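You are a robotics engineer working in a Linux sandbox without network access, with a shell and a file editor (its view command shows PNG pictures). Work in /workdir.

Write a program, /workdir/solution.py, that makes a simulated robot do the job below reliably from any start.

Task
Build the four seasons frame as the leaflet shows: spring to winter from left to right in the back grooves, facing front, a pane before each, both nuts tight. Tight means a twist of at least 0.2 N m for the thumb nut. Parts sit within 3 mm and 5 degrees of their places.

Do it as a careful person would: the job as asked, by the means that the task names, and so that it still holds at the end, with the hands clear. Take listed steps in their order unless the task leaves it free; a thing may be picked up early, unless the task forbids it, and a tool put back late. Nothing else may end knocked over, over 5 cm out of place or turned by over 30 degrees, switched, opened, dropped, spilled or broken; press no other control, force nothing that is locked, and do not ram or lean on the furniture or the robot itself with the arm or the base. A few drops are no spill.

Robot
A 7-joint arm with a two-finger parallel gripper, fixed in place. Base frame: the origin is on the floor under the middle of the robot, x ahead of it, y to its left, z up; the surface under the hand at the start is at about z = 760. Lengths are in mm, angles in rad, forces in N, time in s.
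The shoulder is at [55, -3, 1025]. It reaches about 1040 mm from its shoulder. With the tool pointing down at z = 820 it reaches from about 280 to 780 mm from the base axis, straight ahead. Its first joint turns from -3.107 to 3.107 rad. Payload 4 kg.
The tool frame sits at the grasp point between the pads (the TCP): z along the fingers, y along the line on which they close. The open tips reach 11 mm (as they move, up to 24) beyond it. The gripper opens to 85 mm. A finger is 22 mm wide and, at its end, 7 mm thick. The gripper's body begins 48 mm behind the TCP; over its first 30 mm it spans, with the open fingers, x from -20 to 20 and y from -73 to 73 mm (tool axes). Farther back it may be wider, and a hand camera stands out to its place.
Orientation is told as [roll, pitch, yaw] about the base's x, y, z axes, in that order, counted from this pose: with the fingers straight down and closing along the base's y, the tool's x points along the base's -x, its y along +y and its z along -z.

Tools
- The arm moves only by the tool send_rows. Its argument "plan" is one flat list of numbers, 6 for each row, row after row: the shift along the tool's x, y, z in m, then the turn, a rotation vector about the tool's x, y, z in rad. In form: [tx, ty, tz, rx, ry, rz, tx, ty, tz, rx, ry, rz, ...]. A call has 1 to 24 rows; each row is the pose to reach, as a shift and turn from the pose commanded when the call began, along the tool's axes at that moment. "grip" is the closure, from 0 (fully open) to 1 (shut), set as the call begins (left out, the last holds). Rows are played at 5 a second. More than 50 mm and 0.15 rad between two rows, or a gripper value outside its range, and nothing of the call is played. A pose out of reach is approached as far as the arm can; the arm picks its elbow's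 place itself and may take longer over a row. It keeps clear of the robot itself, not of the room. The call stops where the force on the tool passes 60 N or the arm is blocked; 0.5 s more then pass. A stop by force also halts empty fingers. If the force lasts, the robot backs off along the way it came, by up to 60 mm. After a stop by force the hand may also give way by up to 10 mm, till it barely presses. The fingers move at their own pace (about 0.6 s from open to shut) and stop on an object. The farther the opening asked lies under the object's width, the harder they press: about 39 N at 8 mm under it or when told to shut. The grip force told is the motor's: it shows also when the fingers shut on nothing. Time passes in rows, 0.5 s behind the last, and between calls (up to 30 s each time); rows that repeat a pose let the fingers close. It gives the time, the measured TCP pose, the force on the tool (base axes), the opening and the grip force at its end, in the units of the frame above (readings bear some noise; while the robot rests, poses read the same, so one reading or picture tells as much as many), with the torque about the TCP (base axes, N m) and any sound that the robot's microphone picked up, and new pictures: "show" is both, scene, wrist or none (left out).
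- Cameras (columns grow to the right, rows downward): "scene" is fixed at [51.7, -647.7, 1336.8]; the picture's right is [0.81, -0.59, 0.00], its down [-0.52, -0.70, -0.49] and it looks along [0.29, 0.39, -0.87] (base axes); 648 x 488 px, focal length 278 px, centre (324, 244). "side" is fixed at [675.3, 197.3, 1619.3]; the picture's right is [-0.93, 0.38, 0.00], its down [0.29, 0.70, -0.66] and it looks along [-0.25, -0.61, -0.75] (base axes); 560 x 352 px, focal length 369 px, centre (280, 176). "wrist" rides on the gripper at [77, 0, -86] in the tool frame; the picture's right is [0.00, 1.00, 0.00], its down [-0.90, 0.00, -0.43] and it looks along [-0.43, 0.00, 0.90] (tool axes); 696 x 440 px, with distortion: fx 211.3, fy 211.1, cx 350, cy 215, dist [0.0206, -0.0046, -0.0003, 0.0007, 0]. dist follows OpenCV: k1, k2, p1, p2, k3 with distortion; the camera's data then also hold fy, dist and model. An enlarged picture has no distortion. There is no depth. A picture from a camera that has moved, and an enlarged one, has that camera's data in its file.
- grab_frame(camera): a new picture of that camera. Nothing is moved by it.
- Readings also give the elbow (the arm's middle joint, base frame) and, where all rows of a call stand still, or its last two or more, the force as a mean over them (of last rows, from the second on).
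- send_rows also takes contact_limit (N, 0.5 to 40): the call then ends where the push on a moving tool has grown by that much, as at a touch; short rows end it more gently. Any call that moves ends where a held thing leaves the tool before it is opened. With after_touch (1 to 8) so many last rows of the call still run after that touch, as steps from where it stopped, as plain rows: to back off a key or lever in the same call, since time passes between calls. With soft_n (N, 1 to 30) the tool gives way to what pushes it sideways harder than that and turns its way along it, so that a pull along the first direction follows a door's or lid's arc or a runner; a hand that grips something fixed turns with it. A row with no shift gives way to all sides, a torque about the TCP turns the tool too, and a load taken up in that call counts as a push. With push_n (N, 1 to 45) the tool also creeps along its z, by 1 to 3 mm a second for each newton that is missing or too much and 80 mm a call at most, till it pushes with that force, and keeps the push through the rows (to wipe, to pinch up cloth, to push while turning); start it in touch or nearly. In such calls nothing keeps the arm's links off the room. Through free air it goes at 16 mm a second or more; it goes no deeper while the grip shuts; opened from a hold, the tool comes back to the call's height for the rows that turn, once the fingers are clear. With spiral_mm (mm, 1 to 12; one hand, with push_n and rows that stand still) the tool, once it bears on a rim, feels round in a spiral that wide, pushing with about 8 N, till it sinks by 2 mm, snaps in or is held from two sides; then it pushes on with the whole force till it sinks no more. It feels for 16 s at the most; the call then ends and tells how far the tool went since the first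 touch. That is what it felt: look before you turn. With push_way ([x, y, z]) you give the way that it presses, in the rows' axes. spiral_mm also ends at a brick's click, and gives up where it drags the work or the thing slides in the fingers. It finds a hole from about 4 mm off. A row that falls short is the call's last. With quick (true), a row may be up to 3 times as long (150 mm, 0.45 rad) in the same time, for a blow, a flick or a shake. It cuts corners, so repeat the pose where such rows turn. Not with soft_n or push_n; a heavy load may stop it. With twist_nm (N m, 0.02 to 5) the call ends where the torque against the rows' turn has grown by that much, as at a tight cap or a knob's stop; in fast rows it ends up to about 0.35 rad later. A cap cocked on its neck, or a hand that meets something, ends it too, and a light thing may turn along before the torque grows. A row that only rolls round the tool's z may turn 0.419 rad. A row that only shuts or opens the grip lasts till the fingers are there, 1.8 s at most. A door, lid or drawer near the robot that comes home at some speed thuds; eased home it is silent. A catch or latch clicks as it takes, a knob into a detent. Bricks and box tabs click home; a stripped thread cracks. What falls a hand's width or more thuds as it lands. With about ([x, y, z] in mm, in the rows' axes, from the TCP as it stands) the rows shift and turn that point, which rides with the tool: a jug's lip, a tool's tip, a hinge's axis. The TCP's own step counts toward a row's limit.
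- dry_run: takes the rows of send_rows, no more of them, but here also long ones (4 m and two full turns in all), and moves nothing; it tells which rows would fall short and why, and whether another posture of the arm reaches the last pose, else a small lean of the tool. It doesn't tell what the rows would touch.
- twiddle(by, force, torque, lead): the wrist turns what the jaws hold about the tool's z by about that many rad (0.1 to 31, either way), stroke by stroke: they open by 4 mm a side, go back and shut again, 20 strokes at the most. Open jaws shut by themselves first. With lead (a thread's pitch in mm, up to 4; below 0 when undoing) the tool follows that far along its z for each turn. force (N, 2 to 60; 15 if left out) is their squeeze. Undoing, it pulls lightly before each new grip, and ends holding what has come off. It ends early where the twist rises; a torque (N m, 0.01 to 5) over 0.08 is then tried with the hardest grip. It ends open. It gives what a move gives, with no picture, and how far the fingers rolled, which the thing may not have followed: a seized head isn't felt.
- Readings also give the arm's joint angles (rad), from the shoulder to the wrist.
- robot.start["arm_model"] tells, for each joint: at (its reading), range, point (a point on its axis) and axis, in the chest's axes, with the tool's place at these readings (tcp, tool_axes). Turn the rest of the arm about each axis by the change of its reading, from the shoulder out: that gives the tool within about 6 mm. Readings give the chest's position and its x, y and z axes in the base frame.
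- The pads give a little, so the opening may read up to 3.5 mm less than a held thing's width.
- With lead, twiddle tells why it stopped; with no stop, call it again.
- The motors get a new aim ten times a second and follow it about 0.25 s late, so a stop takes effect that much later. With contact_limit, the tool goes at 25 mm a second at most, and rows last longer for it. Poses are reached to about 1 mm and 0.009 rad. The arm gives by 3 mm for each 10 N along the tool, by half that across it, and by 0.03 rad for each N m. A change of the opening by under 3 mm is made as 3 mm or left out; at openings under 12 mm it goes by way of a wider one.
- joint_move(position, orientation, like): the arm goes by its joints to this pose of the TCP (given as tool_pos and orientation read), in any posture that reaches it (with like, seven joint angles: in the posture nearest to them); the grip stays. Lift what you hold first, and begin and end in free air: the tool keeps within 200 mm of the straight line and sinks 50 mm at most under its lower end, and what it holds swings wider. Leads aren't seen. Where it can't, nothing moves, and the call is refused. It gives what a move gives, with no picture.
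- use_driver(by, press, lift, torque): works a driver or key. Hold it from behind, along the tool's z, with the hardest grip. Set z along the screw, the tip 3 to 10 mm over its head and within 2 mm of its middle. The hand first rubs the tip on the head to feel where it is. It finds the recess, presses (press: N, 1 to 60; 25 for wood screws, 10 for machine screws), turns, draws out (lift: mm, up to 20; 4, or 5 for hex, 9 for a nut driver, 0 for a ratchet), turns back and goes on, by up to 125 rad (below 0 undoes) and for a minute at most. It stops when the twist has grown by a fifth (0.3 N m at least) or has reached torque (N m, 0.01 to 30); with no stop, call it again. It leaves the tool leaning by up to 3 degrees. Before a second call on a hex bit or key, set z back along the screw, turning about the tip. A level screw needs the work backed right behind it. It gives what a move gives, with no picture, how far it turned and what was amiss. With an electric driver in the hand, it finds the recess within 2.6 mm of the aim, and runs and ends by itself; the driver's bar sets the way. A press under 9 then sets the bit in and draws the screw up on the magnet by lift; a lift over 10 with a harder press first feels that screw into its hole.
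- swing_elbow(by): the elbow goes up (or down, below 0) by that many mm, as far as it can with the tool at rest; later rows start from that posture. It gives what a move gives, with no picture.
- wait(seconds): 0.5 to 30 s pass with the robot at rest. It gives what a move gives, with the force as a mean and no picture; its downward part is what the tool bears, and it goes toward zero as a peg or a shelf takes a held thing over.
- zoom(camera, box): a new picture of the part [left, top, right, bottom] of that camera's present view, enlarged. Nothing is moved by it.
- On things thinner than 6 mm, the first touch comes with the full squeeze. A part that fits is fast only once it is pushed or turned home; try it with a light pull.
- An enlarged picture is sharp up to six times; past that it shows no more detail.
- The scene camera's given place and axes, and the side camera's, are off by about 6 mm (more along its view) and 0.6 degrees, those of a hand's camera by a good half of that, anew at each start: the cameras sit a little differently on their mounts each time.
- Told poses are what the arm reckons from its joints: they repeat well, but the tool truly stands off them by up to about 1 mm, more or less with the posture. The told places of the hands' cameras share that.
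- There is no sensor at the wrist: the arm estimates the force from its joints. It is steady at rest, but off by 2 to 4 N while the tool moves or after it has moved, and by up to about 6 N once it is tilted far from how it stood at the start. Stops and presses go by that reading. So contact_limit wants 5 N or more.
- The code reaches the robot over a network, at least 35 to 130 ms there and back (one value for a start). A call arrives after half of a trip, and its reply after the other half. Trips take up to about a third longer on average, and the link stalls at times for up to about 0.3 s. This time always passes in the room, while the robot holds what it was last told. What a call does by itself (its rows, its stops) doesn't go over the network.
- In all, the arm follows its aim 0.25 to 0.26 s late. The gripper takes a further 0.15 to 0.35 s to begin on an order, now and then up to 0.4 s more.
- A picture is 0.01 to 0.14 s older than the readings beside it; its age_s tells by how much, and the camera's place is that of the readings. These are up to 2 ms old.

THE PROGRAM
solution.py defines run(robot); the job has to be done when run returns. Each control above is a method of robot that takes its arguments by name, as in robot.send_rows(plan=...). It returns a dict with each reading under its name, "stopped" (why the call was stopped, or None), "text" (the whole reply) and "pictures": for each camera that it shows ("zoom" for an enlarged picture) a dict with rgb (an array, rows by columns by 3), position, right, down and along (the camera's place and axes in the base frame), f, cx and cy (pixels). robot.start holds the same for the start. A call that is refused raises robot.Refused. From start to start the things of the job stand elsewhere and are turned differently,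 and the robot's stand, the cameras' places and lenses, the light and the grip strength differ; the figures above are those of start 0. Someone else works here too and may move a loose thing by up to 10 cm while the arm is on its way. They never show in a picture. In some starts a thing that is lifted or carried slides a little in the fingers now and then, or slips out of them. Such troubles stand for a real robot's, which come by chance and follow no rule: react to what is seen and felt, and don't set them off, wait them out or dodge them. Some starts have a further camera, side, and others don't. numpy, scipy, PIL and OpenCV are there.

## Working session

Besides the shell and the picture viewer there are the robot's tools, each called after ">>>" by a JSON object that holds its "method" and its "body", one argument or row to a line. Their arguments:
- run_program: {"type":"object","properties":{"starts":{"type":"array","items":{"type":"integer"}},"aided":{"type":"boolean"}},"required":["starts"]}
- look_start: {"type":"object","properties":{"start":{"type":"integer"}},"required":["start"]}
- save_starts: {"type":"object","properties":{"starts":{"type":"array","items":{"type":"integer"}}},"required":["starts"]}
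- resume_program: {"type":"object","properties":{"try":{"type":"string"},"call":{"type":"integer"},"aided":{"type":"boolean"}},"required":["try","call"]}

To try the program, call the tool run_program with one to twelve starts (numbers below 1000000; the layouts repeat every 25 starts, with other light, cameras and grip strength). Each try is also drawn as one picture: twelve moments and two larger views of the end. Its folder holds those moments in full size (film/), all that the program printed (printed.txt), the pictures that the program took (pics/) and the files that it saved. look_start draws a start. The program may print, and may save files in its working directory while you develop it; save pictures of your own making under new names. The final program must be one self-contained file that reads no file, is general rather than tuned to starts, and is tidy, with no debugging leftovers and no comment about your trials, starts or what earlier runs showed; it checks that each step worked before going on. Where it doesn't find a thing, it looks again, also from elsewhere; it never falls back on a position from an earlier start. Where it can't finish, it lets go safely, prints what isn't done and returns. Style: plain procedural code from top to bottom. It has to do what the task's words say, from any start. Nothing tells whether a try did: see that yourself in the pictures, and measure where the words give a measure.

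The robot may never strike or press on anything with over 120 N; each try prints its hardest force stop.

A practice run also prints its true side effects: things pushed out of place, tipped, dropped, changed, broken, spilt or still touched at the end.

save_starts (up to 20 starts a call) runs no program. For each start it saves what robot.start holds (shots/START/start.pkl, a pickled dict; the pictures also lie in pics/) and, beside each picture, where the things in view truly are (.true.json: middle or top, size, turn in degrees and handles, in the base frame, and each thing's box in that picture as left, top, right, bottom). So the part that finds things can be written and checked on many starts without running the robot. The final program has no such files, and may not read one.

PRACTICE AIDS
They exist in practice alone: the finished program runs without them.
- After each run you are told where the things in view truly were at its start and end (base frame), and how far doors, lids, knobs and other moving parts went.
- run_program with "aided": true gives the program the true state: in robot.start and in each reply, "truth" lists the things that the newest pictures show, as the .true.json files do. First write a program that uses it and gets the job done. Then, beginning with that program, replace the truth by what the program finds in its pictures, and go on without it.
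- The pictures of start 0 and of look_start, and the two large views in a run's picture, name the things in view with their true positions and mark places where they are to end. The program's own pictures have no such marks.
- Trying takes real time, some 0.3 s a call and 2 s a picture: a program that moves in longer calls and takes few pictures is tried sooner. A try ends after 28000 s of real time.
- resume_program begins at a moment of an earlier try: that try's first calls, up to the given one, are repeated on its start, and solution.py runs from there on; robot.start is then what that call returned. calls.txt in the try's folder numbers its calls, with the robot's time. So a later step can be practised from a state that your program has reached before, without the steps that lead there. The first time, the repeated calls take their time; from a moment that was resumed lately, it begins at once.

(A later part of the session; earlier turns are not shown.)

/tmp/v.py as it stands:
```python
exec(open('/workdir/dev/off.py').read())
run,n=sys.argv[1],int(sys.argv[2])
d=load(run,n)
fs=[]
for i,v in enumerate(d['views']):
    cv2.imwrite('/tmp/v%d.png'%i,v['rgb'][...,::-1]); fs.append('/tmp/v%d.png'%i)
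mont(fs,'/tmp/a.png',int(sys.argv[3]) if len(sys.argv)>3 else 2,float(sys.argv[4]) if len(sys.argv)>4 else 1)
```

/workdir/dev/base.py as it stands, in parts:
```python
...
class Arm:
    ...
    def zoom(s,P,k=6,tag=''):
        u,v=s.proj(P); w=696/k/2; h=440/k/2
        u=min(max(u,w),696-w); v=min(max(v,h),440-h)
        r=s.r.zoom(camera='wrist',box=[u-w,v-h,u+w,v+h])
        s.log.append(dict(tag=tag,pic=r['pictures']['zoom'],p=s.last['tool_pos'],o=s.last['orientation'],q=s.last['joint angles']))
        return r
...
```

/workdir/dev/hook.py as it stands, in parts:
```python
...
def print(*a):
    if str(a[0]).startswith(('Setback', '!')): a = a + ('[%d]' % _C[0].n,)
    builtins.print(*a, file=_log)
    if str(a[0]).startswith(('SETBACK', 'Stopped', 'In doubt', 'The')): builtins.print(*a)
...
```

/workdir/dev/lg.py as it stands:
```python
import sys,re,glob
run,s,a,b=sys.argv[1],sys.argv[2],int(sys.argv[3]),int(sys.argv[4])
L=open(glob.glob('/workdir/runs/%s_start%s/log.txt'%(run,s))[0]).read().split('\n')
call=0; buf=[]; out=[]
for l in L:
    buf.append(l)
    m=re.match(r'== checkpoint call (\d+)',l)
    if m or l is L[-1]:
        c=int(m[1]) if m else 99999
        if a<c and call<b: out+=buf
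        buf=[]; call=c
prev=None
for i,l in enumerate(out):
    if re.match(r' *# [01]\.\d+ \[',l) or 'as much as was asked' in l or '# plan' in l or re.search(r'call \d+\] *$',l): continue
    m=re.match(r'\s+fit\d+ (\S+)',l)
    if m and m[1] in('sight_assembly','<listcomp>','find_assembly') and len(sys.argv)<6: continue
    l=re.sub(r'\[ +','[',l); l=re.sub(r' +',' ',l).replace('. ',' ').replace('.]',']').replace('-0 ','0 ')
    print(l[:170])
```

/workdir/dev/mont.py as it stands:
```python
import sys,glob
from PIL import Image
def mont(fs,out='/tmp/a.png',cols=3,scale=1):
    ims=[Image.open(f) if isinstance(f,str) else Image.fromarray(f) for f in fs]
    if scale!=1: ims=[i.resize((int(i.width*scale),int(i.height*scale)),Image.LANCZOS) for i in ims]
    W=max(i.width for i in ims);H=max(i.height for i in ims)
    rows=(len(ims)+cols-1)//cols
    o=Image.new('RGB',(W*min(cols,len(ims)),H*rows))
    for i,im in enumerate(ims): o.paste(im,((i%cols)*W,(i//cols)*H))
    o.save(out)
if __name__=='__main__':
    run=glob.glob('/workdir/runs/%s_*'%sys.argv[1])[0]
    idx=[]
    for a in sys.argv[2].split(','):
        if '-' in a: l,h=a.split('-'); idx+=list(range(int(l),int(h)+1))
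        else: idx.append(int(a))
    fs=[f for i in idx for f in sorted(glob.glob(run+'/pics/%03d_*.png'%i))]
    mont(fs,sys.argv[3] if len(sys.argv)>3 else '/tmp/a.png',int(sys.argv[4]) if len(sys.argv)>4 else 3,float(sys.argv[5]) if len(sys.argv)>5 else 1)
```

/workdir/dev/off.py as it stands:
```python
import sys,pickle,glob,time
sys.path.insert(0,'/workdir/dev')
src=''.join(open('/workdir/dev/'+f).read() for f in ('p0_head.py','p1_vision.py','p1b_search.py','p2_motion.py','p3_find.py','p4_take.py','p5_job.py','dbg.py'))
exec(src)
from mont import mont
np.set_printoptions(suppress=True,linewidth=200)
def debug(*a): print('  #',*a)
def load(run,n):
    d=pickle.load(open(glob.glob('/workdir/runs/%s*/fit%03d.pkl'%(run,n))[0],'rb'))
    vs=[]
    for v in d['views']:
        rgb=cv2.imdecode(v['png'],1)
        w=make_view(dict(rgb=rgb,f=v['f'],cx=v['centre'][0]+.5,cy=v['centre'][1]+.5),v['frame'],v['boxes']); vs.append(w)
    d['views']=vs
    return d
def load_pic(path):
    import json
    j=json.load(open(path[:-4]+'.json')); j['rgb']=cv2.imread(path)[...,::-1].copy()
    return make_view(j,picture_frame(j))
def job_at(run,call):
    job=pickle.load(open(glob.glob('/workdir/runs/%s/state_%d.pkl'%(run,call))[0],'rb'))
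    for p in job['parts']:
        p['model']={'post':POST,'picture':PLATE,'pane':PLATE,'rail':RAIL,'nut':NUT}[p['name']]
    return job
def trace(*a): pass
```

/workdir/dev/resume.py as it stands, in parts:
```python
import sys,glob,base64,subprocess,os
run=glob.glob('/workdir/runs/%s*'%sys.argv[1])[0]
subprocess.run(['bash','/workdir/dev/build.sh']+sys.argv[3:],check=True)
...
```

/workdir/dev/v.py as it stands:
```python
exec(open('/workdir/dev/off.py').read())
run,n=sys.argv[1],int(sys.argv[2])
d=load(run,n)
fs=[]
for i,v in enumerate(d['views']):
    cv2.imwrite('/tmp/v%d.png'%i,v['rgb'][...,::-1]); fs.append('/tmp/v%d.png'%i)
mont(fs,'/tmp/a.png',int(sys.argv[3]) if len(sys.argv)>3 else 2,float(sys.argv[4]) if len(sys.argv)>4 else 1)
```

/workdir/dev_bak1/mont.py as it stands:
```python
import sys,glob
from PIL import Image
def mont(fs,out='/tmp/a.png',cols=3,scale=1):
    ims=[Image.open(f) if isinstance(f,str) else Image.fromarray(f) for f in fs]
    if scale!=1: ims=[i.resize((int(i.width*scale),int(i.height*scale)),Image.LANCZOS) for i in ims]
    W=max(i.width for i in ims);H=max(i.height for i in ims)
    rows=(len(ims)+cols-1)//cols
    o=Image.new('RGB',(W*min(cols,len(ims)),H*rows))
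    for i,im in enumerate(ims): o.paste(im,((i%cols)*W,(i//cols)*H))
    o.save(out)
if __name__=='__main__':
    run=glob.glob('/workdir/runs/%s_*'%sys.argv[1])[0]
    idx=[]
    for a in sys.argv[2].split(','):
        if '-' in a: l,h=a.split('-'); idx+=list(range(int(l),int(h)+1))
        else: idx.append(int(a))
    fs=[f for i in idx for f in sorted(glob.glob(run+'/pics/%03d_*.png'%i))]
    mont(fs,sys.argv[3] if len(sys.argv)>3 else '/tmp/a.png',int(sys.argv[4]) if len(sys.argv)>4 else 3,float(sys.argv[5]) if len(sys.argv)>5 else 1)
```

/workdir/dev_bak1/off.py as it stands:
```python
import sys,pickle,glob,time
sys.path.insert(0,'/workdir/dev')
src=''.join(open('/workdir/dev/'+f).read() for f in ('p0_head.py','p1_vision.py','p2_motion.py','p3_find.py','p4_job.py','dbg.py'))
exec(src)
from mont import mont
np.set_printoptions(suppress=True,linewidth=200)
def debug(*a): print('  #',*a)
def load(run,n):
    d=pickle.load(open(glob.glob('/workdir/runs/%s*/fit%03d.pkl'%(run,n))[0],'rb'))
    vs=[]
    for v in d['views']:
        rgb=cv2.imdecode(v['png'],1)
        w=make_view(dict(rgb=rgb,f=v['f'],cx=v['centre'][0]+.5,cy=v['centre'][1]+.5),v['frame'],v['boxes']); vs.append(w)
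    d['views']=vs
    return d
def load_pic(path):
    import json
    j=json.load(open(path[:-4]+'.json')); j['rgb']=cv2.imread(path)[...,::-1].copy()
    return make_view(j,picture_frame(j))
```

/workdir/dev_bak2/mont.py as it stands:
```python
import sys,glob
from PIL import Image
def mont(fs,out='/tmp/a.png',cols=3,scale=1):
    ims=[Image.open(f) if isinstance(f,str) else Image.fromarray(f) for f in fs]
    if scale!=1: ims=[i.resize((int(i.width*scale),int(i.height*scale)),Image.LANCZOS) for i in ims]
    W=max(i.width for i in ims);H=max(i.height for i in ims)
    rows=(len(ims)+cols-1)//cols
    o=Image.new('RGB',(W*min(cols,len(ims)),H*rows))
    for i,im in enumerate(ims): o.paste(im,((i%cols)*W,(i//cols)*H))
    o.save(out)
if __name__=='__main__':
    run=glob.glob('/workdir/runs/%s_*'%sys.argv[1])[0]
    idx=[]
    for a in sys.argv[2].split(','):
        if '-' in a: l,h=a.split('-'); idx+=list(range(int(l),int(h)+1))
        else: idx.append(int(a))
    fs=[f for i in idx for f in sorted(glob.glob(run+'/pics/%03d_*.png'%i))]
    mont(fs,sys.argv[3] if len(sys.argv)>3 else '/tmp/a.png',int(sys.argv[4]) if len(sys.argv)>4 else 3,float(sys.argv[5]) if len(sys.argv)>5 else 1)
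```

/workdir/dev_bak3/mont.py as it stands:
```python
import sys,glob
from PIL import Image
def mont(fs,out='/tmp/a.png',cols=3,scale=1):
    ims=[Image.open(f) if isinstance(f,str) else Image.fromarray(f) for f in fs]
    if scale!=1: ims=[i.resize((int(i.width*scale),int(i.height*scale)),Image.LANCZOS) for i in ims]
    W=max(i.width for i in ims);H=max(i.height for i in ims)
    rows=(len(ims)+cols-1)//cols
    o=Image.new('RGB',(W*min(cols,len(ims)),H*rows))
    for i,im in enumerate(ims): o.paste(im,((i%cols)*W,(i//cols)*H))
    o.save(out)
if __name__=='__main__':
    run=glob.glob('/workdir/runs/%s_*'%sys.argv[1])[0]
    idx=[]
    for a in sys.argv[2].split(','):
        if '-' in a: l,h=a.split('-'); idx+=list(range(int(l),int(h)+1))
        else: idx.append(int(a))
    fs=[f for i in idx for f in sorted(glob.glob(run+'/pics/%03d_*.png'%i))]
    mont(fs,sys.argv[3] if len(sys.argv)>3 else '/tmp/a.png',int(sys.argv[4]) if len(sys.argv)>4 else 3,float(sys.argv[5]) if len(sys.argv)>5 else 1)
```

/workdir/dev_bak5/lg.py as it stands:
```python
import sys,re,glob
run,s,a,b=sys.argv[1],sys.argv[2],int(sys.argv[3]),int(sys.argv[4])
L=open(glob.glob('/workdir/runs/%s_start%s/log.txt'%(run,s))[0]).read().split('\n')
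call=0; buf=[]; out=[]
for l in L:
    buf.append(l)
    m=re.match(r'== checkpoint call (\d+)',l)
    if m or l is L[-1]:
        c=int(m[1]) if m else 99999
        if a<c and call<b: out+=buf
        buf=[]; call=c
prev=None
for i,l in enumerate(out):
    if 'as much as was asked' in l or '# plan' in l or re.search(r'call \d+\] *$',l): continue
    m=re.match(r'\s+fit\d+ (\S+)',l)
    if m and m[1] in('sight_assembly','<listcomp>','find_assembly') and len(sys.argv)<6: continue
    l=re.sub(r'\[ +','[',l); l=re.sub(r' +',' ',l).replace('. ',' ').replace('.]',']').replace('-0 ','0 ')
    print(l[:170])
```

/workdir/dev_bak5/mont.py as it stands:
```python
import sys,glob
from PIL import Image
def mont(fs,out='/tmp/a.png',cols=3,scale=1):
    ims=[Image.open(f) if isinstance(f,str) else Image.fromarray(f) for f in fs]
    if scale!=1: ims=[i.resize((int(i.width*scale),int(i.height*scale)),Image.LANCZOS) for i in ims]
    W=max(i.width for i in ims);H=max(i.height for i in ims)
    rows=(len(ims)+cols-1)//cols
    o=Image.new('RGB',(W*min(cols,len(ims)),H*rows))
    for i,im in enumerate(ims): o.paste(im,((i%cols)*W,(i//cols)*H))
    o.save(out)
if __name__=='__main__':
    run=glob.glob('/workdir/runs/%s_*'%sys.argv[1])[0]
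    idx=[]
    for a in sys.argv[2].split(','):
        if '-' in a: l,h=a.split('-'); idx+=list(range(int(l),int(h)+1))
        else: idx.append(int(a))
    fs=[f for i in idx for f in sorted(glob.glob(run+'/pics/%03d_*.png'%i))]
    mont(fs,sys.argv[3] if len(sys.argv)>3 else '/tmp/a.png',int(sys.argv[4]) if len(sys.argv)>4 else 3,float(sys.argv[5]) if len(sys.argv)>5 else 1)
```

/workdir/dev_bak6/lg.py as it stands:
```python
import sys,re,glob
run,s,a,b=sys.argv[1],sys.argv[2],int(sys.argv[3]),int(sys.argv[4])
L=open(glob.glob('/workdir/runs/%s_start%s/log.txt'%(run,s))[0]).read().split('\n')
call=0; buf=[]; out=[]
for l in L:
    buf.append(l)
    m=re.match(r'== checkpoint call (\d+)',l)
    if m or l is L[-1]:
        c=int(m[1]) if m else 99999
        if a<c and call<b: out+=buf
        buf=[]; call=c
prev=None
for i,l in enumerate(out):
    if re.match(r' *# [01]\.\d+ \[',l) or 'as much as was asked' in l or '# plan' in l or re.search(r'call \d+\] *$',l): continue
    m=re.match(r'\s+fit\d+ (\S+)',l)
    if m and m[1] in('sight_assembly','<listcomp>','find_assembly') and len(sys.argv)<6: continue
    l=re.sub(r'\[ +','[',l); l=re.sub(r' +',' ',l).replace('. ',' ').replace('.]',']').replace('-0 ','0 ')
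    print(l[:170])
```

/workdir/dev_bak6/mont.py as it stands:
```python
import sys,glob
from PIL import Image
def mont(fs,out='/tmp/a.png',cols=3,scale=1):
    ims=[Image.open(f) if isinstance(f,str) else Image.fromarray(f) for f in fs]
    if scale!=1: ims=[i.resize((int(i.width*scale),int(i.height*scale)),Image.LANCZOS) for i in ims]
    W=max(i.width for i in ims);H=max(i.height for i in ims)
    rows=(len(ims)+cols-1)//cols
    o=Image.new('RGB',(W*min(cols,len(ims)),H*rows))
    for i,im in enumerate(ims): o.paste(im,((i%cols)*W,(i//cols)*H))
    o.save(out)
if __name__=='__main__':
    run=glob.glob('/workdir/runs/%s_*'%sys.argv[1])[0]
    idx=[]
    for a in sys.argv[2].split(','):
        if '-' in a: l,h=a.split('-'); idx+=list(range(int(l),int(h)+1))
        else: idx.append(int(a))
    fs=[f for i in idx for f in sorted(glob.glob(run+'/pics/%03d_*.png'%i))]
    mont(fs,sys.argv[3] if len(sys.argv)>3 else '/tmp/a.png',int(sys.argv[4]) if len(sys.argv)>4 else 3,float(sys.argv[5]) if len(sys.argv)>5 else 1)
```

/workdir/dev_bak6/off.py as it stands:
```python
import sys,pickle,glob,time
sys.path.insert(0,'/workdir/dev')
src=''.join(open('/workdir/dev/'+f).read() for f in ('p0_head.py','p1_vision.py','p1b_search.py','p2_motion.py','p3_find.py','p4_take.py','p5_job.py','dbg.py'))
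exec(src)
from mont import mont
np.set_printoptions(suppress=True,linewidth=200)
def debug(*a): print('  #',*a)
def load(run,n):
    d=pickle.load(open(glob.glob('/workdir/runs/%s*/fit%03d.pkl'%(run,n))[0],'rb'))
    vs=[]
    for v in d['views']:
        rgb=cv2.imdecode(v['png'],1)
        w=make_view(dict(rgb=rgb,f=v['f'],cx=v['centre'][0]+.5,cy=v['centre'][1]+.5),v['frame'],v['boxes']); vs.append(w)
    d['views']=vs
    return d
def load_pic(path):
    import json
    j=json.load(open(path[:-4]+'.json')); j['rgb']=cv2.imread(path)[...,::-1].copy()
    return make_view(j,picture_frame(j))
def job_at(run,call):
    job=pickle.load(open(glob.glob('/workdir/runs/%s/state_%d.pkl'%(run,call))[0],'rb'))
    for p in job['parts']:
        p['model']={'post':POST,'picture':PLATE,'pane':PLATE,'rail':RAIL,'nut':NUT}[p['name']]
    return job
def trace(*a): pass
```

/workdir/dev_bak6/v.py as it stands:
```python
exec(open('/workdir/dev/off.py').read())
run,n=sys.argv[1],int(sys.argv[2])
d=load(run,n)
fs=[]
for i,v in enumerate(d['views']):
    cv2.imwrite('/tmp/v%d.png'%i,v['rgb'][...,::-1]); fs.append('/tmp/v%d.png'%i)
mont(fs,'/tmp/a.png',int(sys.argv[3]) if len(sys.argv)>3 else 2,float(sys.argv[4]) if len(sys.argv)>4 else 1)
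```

View /workdir/runs/029_start319/film.png

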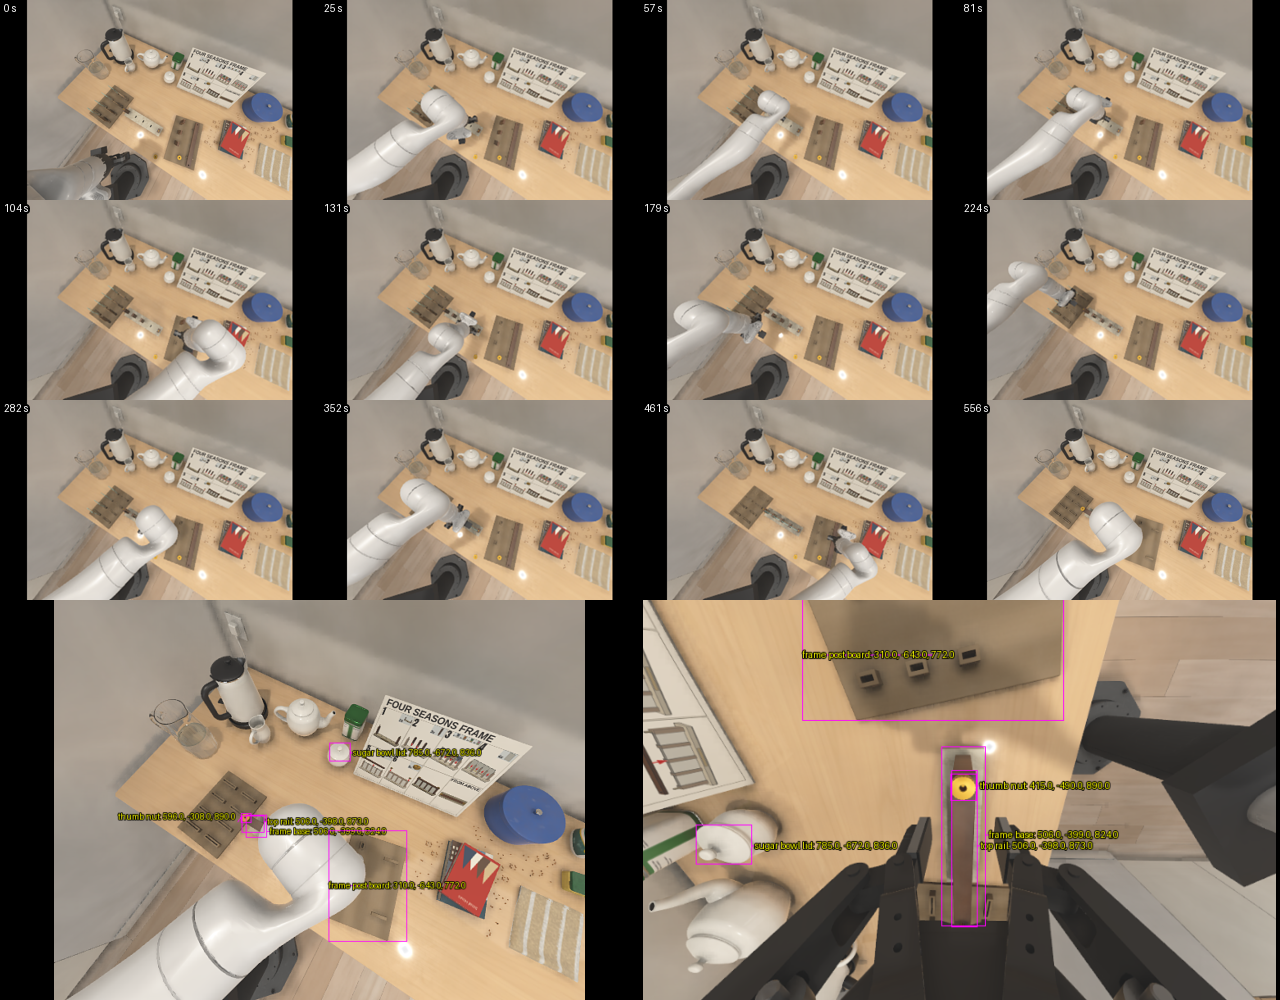

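```bash
cd /workdir; python3 dev/lg.py 029 317 55 130 all | cut -c1-190 | head -70; echo; grep -n -B8 -A6 "# rail" runs/029_start314/log.txt | grep -v listcomp | cut -c1-170 | head -40
```

```text
 fit019 sight_assembly q=0.68 n=60 [222.7 -682.9 766.4] yaw -137.4 lean 0.0 d [-0.2 0.5 -1.6 0 0 0 ]
 fit020 sight_stored q=0.68 n=45 [288.9 -673.7 769.9] yaw -47.4 lean 0.2 d [0.1 0 -0.1 0.1 0.1 -0.1]
 gripped t=70 [-4.1 0.1 94.4 179.9 -0.1 6.1] F [1.4, 0.6, -0.5] w 14.0
 # touch 0.14
 fit021 measure_held q=0.57 n=67 [-4.7 0.2 94.2] yaw 0.0 lean 175.5 d [-0.6 -0.2 0 -0.2 0.6 0 ]
 # truth ('frame post', array([0 , -0.3, -0.4]), -135.0, 0)
 fit022 sight_assembly q=0.75 n=89 [434.6 -469.9 779.4] yaw -135.0 lean 0.0 d [-0.4 0 -0.6 0 0 0 ]
 aligned t=83 [6.4 1.4 2.8 -12.2 5.2 -0.2] F [-0.1, -1.7, -1.6] w 14.0
 dipped t=84 [6.9 1.5 -1.1 -12.2 5.2 -0.2] F [0.0, 0.3, 1.1] w 14.0
 slid t=86 [8.7 2.6 -2.5 -12.7 5.8 -0.4] F [-4.8, -0.3, -0.4] w 14.0
 upright t=88 [8.6 3.4 -5.4 -0.1 -0.1 -0.1] F [0.6, -0.1, -2.2] w 14.0
 home t=90 [0.3 0 -14 0.1 0.2 -0.1] F [-0.3, 2.5, 7.3] w 14.0
 fit023 looks_seated q=0.80 n=34 [434.7 -469.7 764.9] yaw -45.0 lean 0.1 d [-0.1 0.1 -1.1 0 0.1 -0.1]
 # seated [-0.071 0.127 -1.121 0.001 0.002 -0.001] ('frame post', array([0.4, 0.2, 0 ]), -135.0, 0) 
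== checkpoint call 65 t 92.9 bbssssssssssss
 fit024 sight_assembly q=0.68 n=73 [222.5 -682.7 765.9] yaw -137.4 lean 0.3 d [0 -0.2 -2.1 -0.2 0.1 0 ]
 fit025 sight_stored q=0.68 n=45 [334.9 -723.4 769.8] yaw -47.2 lean 0.2 d [0 0.1 -0.2 0.2 0 0.2]
 gripped t=102 [-19.8 0.5 93.2 -178.2 -0.2 -24.8] F [0.7, 2.1, -0.2] w 14.0
 # short [3.68 0.16 -5.66 0 0 0 ] [-1.126, 0.707, -0.168, 1.382, 0.065, 0.785, 0.187]
 # short [3.79 0.45 -5.52 0 0.01 0 ] [-1.127, 0.707, -0.169, 1.386, 0.065, 0.778, 0.188]
Setback: the arm did not reach its pose [75]
 # touch -4.56
 fit026 measure_held q=0.23 n=54 [-23.1 0.4 97.1] yaw 0.1 lean 168.3 d [-2.2 -0.4 -0.1 0.1 -4.2 -0.1]
 # truth ('frame post', array([-5.4, -0.9, 1 ]), 137.0, 11)
 down t=125 [0.2 0 -0.8 0.1 0.1 0.3] F [-0.5, 1.1, -1.2] w 14.0
== checkpoint call 89 t 127.6 bblsssssssssss
 fit027 matches q=0.03 n=258 [431.1 -352.3 759.6] yaw -134.3 lean 0.6 d [-0.9 -0.6 0.4 -0.6 -0.3 0.4]
 fit028 matches q=0.03 n=257 [431.4 -353 759.4] yaw -134.5 lean 0.3 d [-0.7 0.2 0.2 -0.2 -0.4 0.1]
 fit029 matches q=0.03 n=306 [431.8 -353.2 875.4] yaw -134.8 lean 179.0 d [-1.1 -0.7 -0.2 -0.7 -0.7 0.1]
 fit030 matches q=0.03 n=311 [431.8 -353.1 875.4] yaw -134.7 lean 179.5 d [-1.1 -0.5 -0.2 0 -0.4 0 ]
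 fit031 matches q=0.19 n=165 [414.6 -356.6 743.1] yaw -45.5 lean 7.5 d [-0.6 -0.7 -2.3 -0.3 0.3 -0.7]
 fit032 matches q=0.18 n=192 [414.7 -356.3 745.3] yaw -45.2 lean 7.6 d [-0.5 -0.6 -0.1 -0.2 0.1 -0.5]
 fit033 matches q=0.15 n=249 [413.7 -342 858.9] yaw -44.9 lean 173.1 d [0.6 0.5 1.6 0 -0.9 0 ]
 fit034 matches q=0.15 n=261 [413.2 -341.3 860.4] yaw -44.8 lean 172.6 d [-0.1 0.5 0 0 -0.2 0.1]
 fit035 match_loose q=0.18 n=192 [414.5 -356.2 745 ] yaw -45.3 lean 7.4 d [-0.2 -0.1 -0.3 -0.1 0.2 0 ]
 # best 0.18 192 1.1
 fit036 sight_assembly q=0.55 n=541 [434.5 -469.2 778.8] yaw -135.0 lean 0.0 d [-0.4 -0.5 -1.2 0 0 -0.1]
 fit037 sight_assembly q=0.65 n=48 [223.3 -682.4 767.3] yaw -137.2 lean 0.0 d [-0.8 0.4 -0.7 0 0 0.2]
 fit038 sight_assembly q=0.56 n=444 [628.6 -283.5 767.2] yaw 45.5 lean 0.1 d [-0.4 -2.4 -0.8 0 0.1 0.2]
 fit039 search_around q=0.48 n=135 [334.3 -272.4 767.2] yaw 45.2 lean 89.9 d [-0.1 0.3 -0.9 -0.2 0 0.1]
 fit040 search_around q=0.27 n=120 [416.3 -354.6 773.7] yaw 83.8 lean 90.2 d [1.6 0.1 0.5 0.2 0.9 0.2]
 fit041 search_around q=0.24 n=128 [417.8 -352.7 776.1] yaw 50.0 lean 89.1 d [-1 0.2 -0.3 0.3 -0.5 0.4]
 fit042 search_around q=0.29 n=134 [415 -355.7 774.6] yaw -134.6 lean 90.1 d [0.3 0.2 0.1 0.1 0 -0.1]
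 fit043 search_around q=0.27 n=145 [334.5 -271.8 768.1] yaw 45.7 lean 91.0 d [0.6 -1.4 0.2 0.9 0.3 -0.1]
 fit044 search_around q=0.23 n=120 [331.8 -274.9 769.1] yaw -111.4 lean 85.7 d [0.7 -1.6 0.8 0.8 0.8 0.5]
 fit045 search_around q=0.30 n=138 [417.5 -353.3 770.7] yaw 45.2 lean 90.9 d [-0.1 0.1 0.7 0.2 0.1 0.7]
 fit046 search_around q=0.25 n=138 [416.7 -354.1 773.9] yaw 44.1 lean 90.8 d [0.5 0.9 0 -0.3 0.7 -0.5]
 fit047 search_around q=0.28 n=112 [330.6 -275.7 769.5] yaw -134.5 lean 89.7 d [-0.6 -2.6 0.2 0.8 -0.2 0.1]
 fit048 search_around q=0.19 n=116 [334.7 -272 766.7] yaw 20.3 lean 85.6 d [0.1 -1.8 0.6 1.3 0.4 -0.2]
 fit049 search_around q=0.29 n=139 [416.1 -354.6 770.9] yaw 46.4 lean 91.8 d [-0.1 2.1 0.7 -0.5 -0.5 -0.6]
 fit050 search_around q=0.36 n=128 [334.5 -271.4 772.3] yaw -129.9 lean 91.6 d [-0.5 0 -0.3 -0.2 0.3 0.3]
 fit051 search_around q=0.26 n=125 [334 -273 777.6] yaw -147.0 lean 90.9 d [0.2 0.2 -0.8 -0.4 -0.2 0.8]
 fit052 search_around q=0.20 n=119 [418 -353.2 770.8] yaw 32.3 lean 85.5 d [0.3 -1 0.7 -1.1 -0.1 -0.2]
 fit053 search_around q=0.07 n=129 [389.1 -516.7 766.8] yaw -44.9 lean 0.8 d [1.5 -2.3 0.8 0.3 0.7 0.1]
 fit054 search_around q=0.00 n=0 [243.3 -623 770 ] yaw -47.2 lean 0.0 d [0 0 0 0 0 -0]
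 fit055 search_around q=0.00 n=0 [289.5 -672.9 770 ] yaw -47.2 lean 0.0 d [0 0 0 0 0 -0]
 fit056 search_around q=0.00 n=0 [335.7 -722.8 770 ] yaw -47.2 lean 0.0 d [0 0 0 0 0 -0]
 # ranked [([334.0, -272.0, 767.0], 0.48, 135), ([417.0, -353.0, 771.0], 0.3, 138), ([415.0, -356.0, 775.0], 0.29, 134), ([335.0, -271.0, 772.0], 0.36, 128), ([416.0, -35
 fit057 matches q=0.60 n=288 [334.3 -272.5 767 ] yaw 45.2 lean 90.1 d [-0.1 -0.2 0.1 0.3 0 0.4]
 fit058 matches q=0.60 n=288 [334.3 -272.5 766.9] yaw 45.2 lean 90.1 d [-0.1 -0.3 0.1 0.2 0 0.3]
 fit059 matches q=0.63 n=295 [416.5 -354.2 766.5] yaw 45.2 lean 89.7 d [-0.1 1 0 0.4 0 -0.3]
 fit060 matches q=0.63 n=294 [416.5 -354.2 766.7] yaw 45.2 lean 89.9 d [-0.1 0.9 0 0.3 0 -0.1]
 fit061 matches q=0.63 n=294 [416.6 -354.1 766.5] yaw 45.2 lean 89.7 d [-2.5 3.6 0.1 1.3 -0.1 18.8]
 fit062 matches q=0.34 n=320 [417.5 -353.4 768.9] yaw 45.2 lean 91.3 d [-0.7 1.6 -0.1 -0.4 -0.1 5.4]
 fit063 matches q=0.59 n=289 [334.3 -272.5 767 ] yaw 45.2 lean 90.2 d [-2.5 -1.1 0.1 1.1 0.2 -18.7]
 fit064 matches q=0.32 n=306 [335.5 -271.4 767.6] yaw 45.2 lean 89.7 d [-0.7 -1 0.1 0.6 0.1 -5.4]
 fit065 matches q=0.35 n=339 [414.3 -356.6 778.6] yaw -134.1 lean 90.1 d [-2.9 3 -0.1 -0.1 0.1 -14.5]
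 fit066 matches q=0.26 n=339 [415.3 -355.6 773.7] yaw -134.5 lean 90.1 d [0.6 -0.7 -0.2 0 0.1 -1.6]
 fit067 matches q=0.30 n=321 [331.2 -275.7 774.9] yaw -135.3 lean 90.2 d [0.7 -2.2 0.1 -0.1 0.2 13.7]
 fit068 matches q=0.25 n=329 [333 -274 773.7] yaw -135.1 lean 90.1 d [0.5 0.5 0.2 -0.1 0.2 1.5]

205-  fit079 measure_rail q=0.63 n=28 [-35.   -0.2  11.3] yaw 0.1 lean 159.6 d [ 0.  0. -0. -0.  0. -0.]
206-  fit080 measure_rail q=0.63 n=28 [-36.3   0.1  14.7] yaw -0.0 lean 161.3 d [-1.8 -0.1  3.5  0.  -1.3  0. ]
207-  fit081 measure_rail q=0.63 n=28 [-36.2   0.1  14.4] yaw -0.0 lean 161.2 d [-0.  -0.   0.3  0.   0.1  0. ]
208-  fit082 measure_rail q=0.61 n=28 [-36.9   0.1  16. ] yaw -0.0 lean 162.1 d [-1.1 -0.1  1.7  0.   9.4  0. ]
209-  fit083 measure_rail q=0.62 n=28 [-36.6   0.1  15.5] yaw -0.0 lean 161.8 d [ 0.1 -0.   0.5  0.   0.3  0. ]
210-  fit084 measure_rail q=0.52 n=28 [-38.3   0.1  20. ] yaw -0.0 lean 164.3 d [-3.  -0.1  5.4  0.   7.2  0. ]
211-  fit085 measure_rail q=0.56 n=28 [-37.9   0.2  18.9] yaw -0.1 lean 163.7 d [ 0.  -0.   1.2  0.   0.6  0. ]
212-  fit086 measure_rail q=0.71 n=34 [-32.2  -0.7   5.4] yaw 0.4 lean 156.1 d [-0.1  0.1 -0.9 -0.  -0.2 -0.1]
213:  # rail 0.7149499707017838 ('top rail', array([-1.3, -1.1, -5.9]), -135.0, 0)
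214-  aligned t=468 [ -0.   -0.2 112.8  -0.    0.2  -0.4] F [0.9, -4.4, 2.4] w 28.1
215-  [471 s, call 314] stopped in row 9: the force on the tool changed by as much as was asked; the commanded pose now lies on the row's line, as far along as the 
216-  home t=471 [  0.1  -0.6 104.5  -0.1  -0.3  -0.4] F [-3.0, -0.8, 6.3] w 28.1
217-  fit087 sight_studs q=0.55 n=73 [ 364.  -470.3  779.9] yaw -134.9 lean 0.0 d [-0.2  0.1 -0.1 -0.   0.   0.1]
218-  fit088 measure_rail q=0.47 n=35 [-31.5  -0.7   5.4] yaw 0.4 lean 157.2 d [ 0.7 -0.   0.3 -0.  -1.1 -0.1]
219-  fit089 measure_rail q=0.48 n=28 [-28.1  -0.7  -0.3] yaw 0.4 lean 154.1 d [ 1.5  0.   0.5  0.  -9.4 -0.1]
--
224-  fit094 measure_rail q=0.68 n=28 [-35.   -0.5  12.5] yaw 0.4 lean 161.7 d [-0.  -0.  -1.2  0.  -0.6  0. ]
225-  fit095 measure_rail q=0.69 n=28 [-35.7  -0.4  14.1] yaw 0.3 lean 162.6 d [-2.9 -0.3 -2.1  0.  -6.5 -0. ]
226-  fit096 measure_rail q=0.70 n=28 [-35.9  -0.4  14.6] yaw 0.3 lean 162.9 d [-0.1 -0.  -0.5  0.  -0.3  0. ]
227-  fit097 measure_rail q=0.71 n=28 [-36.3  -0.4  15.2] yaw 0.3 lean 163.4 d [-1.9 -0.3 -3.7  0.   4.2  0. ]
228-  fit098 measure_rail q=0.73 n=28 [-36.3  -0.4  15.5] yaw 0.3 lean 163.5 d [-0.  -0.  -0.2  0.  -0.1  0. ]
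229-  fit099 measure_rail q=0.73 n=28 [-36.9  -0.4  17. ] yaw 0.3 lean 164.3 d [-3.8 -0.3  2.2  0.   3.3  0. ]
230-  fit100 measure_rail q=0.74 n=28 [-36.8  -0.4  16.7] yaw 0.3 lean 164.2 d [-0.  -0.   0.3  0.   0.2  0. ]
231-  fit101 measure_rail q=0.72 n=37 [-36.8  -0.3  17.3] yaw 0.3 lean 164.0 d [ 0.2 -0.1 -0.6  0.   0.2  0. ]
232:  # rail 0.7201020157051583 ('top rail', array([-0.4, -0.2,  3. ]), -134.0, 8)
233-  aligned t=480 [  0.5  -1.  113.1   0.    0.3   0.4] F [-1.9, -2.2, 0.0] w 28.1
234-  [484 s, call 323] stopped in row 18: the force on the tool changed by as much as was asked; the commanded pose now lies on the row's line, as far along as the
235-  home t=484 [ 0.2 -1.1 93.4 -0.1  0.7  0.4] F [-1.1, -0.6, 3.0] w 28.1
236-  fit102 sight_studs q=0.46 n=66 [ 363.5 -469.7  779.8] yaw -134.5 lean 0.0 d [-0.1 -0.8 -0.2  0.   0.   0.4]
237-  fit103 measure_rail q=0.66 n=36 [-37.7  -0.3  17.8] yaw 0.2 lean 162.1 d [-0.7 -0.  -0.7  0.   1.9  0.1]
238-  fit104 measure_rail q=0.71 n=28 [-35.4  -0.4  12.6] yaw 0.2 lean 159.4 d [ 2.1  0.1 -1.9 -0.  -6.9  0. ]
--
243-  fit109 measure_rail q=0.72 n=28 [-36.7  -0.3  15.2] yaw 0.2 lean 161.0 d [ 0.  -0.   0.3 -0.   0.2  0. ]
244-  fit110 measure_rail q=0.67 n=28 [-37.8  -0.3  17.9] yaw 0.2 lean 162.5 d [-3.   0.   6.9 -0.   1.5  0. ]
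245-  fit111 measure_rail q=0.71 n=28 [-37.5  -0.3  17. ] yaw 0.2 lean 162.1 d [ 0.  -0.   0.9 -0.   0.4  0. ]
246-  fit112 measure_rail q=0.62 n=28 [-38.5  -0.3  19.4] yaw 0.2 lean 163.5 d [-3.2  0.   4.9 -0.  12.   0. ]
247-  fit113 measure_rail q=0.67 n=28 [-38.1  -0.3  18.3] yaw 0.2 lean 162.9 d [ 0.1 -0.   1.2 -0.   0.6  0. ]
248-  fit114 measure_rail q=0.46 n=28 [-40.5  -0.4  25.6] yaw 0.3 lean 166.8 d [-5.3  0.1  6.6 -0.   8.6  0. ]
249-  fit115 measure_rail q=0.51 n=28 [-40.1  -0.4  24. ] yaw 0.2 lean 166.1 d [-0.  -0.   1.6 -0.   0.7  0. ]
250-  fit116 measure_rail q=0.73 n=36 [-36.3  -0.3  14.8] yaw 0.2 lean 160.2 d [ 0.2 -0.  -0.4  0.   0.3  0. ]
```

```bash
cd /workdir; sed -n 66,92p runs/029_start317/calls.txt | cut -c1-200; ls runs/029_start317/pics | sed -n 20,40p; python3 dev/v.py 029_start317 26
```

```text
66 95.8 s send_rows
67 95.8 s zoom
68 98.2 s send_rows
69 100.8 s send_rows
70 102.1 s send_rows
71 103.3 s send_rows
72 106.6 s send_rows
73 106.7 s zoom
74 107.6 s send_rows
75 109.0 s send_rows
76 114.2 s send_rows
77 114.2 s zoom
78 115.2 s send_rows
79 117.8 s send_rows
80 118.7 s send_rows
81 119.9 s send_rows
82 119.9 s zoom
83 121.0 s send_rows
84 122.8 s send_rows
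85 123.8 s send_rows
86 124.7 s send_rows
87 125.7 s send_rows
88 126.8 s send_rows
89 127.6 s send_rows
90 132.3 s send_rows
91 132.4 s zoom
92 134.3 s send_rows
013_zoom.png
016_zoom.json
016_zoom.png
018_zoom.json
018_zoom.png
020_zoom.json
020_zoom.png
023_zoom.json
023_zoom.png
025_zoom.json
025_zoom.png
033_zoom.json
033_zoom.png
039_zoom.json
039_zoom.png
040_zoom.json
040_zoom.png
051_zoom.json
051_zoom.png
053_zoom.json
053_zoom.png
```

View /tmp/a.png

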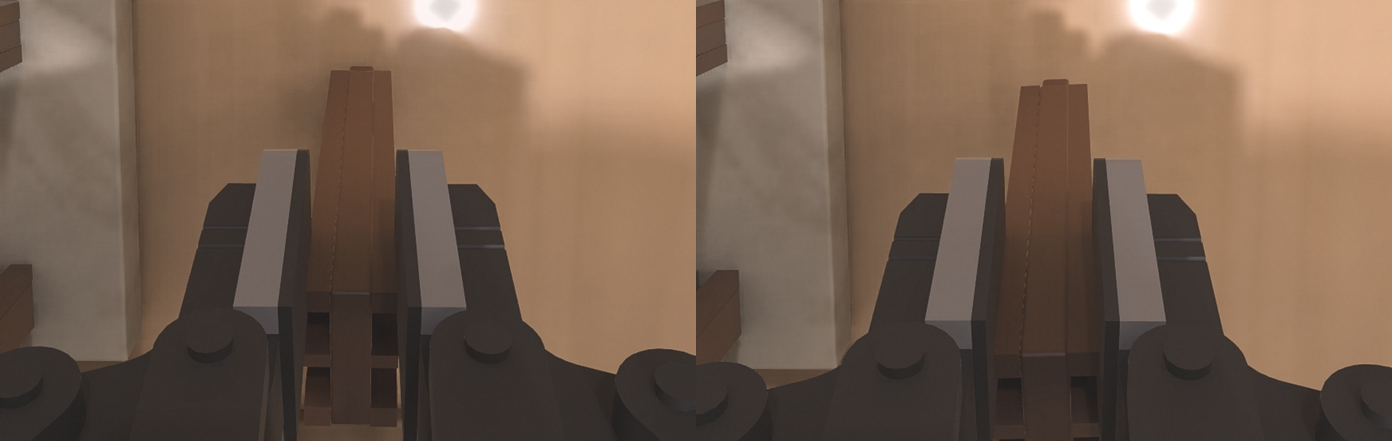

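```bash
cd /workdir; python3 dev/mont.py 029_start317 51,73,77 /tmp/a.png 3 0.7; ls runs/029_start317/pics | grep -E "^0[67]"
```

```text
061_zoom.json
061_zoom.png
067_zoom.json
067_zoom.png
068_zoom.json
068_zoom.png
079_zoom.json
079_zoom.pngTraceback (most recent call last):
  File "/workdir/dev/mont.py", line 12, in <module>
    run=glob.glob('/workdir/runs/%s_*'%sys.argv[1])[0]
        ~~~~~~~~~~~~~~~~~~~~~~~~~~~~~~~~~~~~~~~~~~~^^^
IndexError: list index out of range
```

View /tmp/a.png

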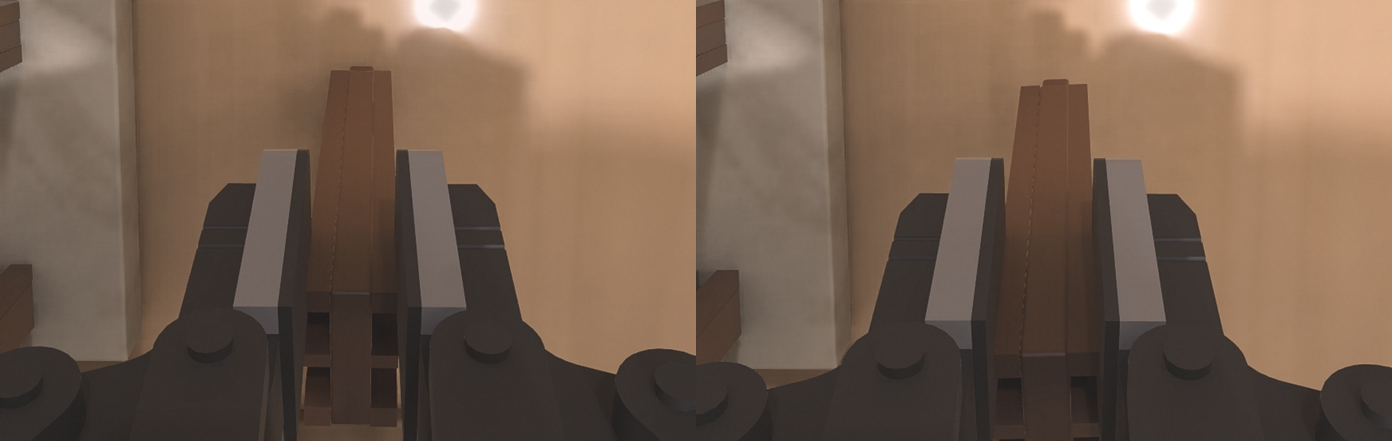

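```bash
cd /workdir; cat > dev/pc.py <<'EOF'
# pc.py RUNDIRPREFIX call,call,... -> /tmp/a.png
import sys,glob,cv2,numpy as np,json
run=glob.glob('/workdir/runs/%s*'%sys.argv[1])[0]
calls=[int(l.split()[0]) for l in open(run+'/calls.txt') if 'zoom' in l]
pics=sorted(glob.glob(run+'/pics/*_zoom.png'),key=lambda p:int(p.split('/')[-1].split('_')[0]))
print(len(calls),len(pics))
ims=[cv2.imread(pics[calls.index(int(c))]) for c in sys.argv[2].split(',')]
ims+=[0*ims[0]]*(len(ims)%2)
cv2.imwrite('/tmp/a.png',np.vstack([np.hstack(ims[i:i+2]) for i in range(0,len(ims),2)]))
EOF
python3 dev/pc.py 029_start317 73,77
```

```text
139 139
```

View /tmp/a.png

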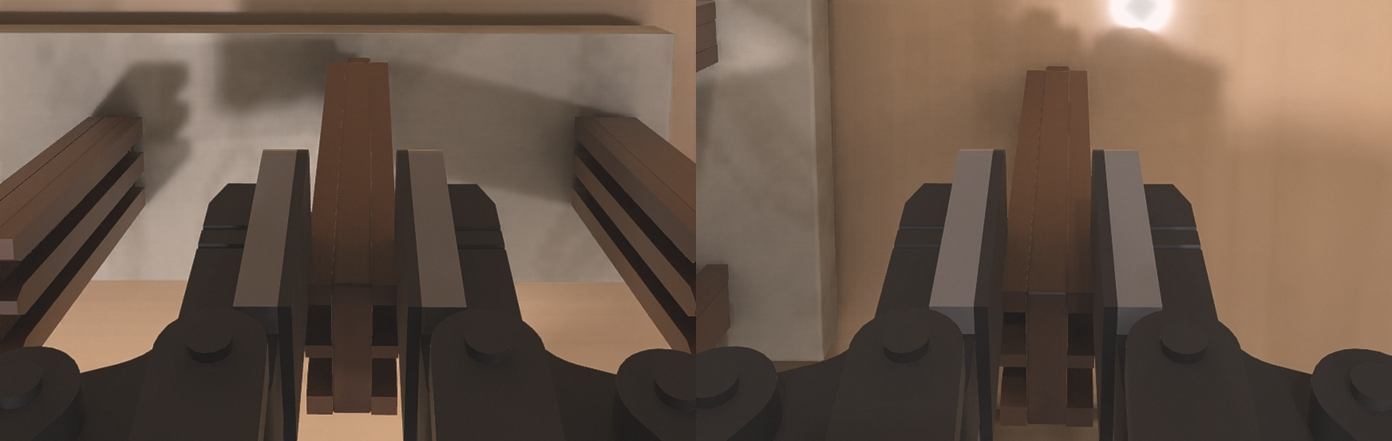

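```bash
cd /workdir; cat > solution.py <<'EOF'
def run(robot):
    print(robot.start['text'])
    for cam in ('wrist','scene'):
        r=robot.grab_frame(camera=cam)
    print([(t['name'],t['centre'],t['yaw'],t['tilt']) for t in r['truth'] if 'post' in t['name']])
    try: robot.zoom(camera='side',box=[200,80,420,220])
    except Exception as e: print(e)
EOF
```

```text
(no output)
```

>>> {"method": "resume_program", "body": {
  "try": "029_start317",
  "call": 74,
  "aided": true
}}

```text
start 317: the program ran to its end; ended at 108 s after 3 calls; force stops 0; side effects: frame post2 is still touched; picture: runs/030_start317/film.png
truly, at the start (base frame, mm): frame post middle [243.0, -624.0, 821.0], turned -137.0 degrees; frame post middle [289.0, -674.0, 821.0], turned -137.0 degrees; frame post middle [335.0, -724.0, 821.0], turned -137.0 degrees; spring picture middle [620.0, -342.0, 811.0], turned -134.0 degrees; clear pane middle [593.0, -181.0, 811.0], turned -134.0 degrees; summer picture middle [525.0, -250.0, 811.0], turned -134.0 degrees; clear pane middle [640.0, -227.0, 811.0], turned -134.0 degrees; autumn picture middle [667.0, -388.0, 811.0], turned -134.0 degrees; clear pane middle [687.0, -274.0, 811.0], turned -134.0 degrees; winter picture middle [573.0, -296.0, 811.0], turned -134.0 degrees; clear pane middle [734.0, -320.0, 811.0], turned -134.0 degrees; top rail middle [182.0, -721.0, 781.0], turned -47.0 degrees; thumb nut middle [210.0, -566.0, 774.0], turned -160.0 degrees; thumb nut middle [155.0, -599.0, 774.0], turned -137.0 degrees; frame post board middle [223.0, -684.0, 772.0], turned -137.0 degrees; frame base middle [435.0, -470.0, 824.0], turned -135.0 degrees
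truly, at the end (base frame, mm): frame post middle [480.0, -425.0, 817.0], turned -135.0 degrees; frame post middle [435.0, -470.0, 817.0], turned -135.0 degrees; frame post middle [398.0, -523.0, 831.0], turned -135.0 degrees; spring picture middle [620.0, -342.0, 811.0], turned -134.0 degrees; clear pane middle [593.0, -181.0, 811.0], turned -134.0 degrees; summer picture middle [525.0, -250.0, 811.0], turned -134.0 degrees; clear pane middle [640.0, -227.0, 811.0], turned -134.0 degrees; autumn picture middle [667.0, -388.0, 811.0], turned -134.0 degrees; clear pane middle [687.0, -274.0, 811.0], turned -134.0 degrees; winter picture middle [573.0, -296.0, 811.0], turned -134.0 degrees; clear pane middle [734.0, -320.0, 811.0], turned -134.0 degrees; top rail middle [182.0, -721.0, 781.0], turned -47.0 degrees; thumb nut middle [210.0, -566.0, 774.0], turned -160.0 degrees; thumb nut middle [155.0, -599.0, 774.0], turned -137.0 degrees; frame base middle [435.0, -470.0, 824.0], turned -135.0 degrees; frame post board middle [223.0, -684.0, 772.0], turned -137.0 degrees
time: 107.6
tool_pos: [401.3, -526.5, 895.7]
orientation: [-0.002, 0.281, 2.354]
ft_force: [-0.5, 2.8, 6.3]
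wrist_torque: [-0.18, -0.02, -0.12]
width: 14.0
grasp_force: 24.8
joint angles: [-1.126, 0.707, -0.168, 1.382, 0.065, 0.785, 0.187]
elbow: [172.1, -248.0, 1344.9]
joints allow a turn about the tool's z of: [4.014, -3.491]
chest position: [-0.1, 0.0, 1024.7]
chest axes: [[1.0, 0.0, 0.0001], [0.0, 1.0, -0.0001], [-0.0001, 0.0001, 1.0]]
[('frame post', [480.0, -425.0, 817.0], -135.0, 0), ('frame post', [435.0, -470.0, 817.0], -135.0, 0), ('frame post', [398.0, -523.0, 831.0], -135.0, 11), ('frame post board', [223.0, -684.0, 772.0], -137.0, 0)]
```

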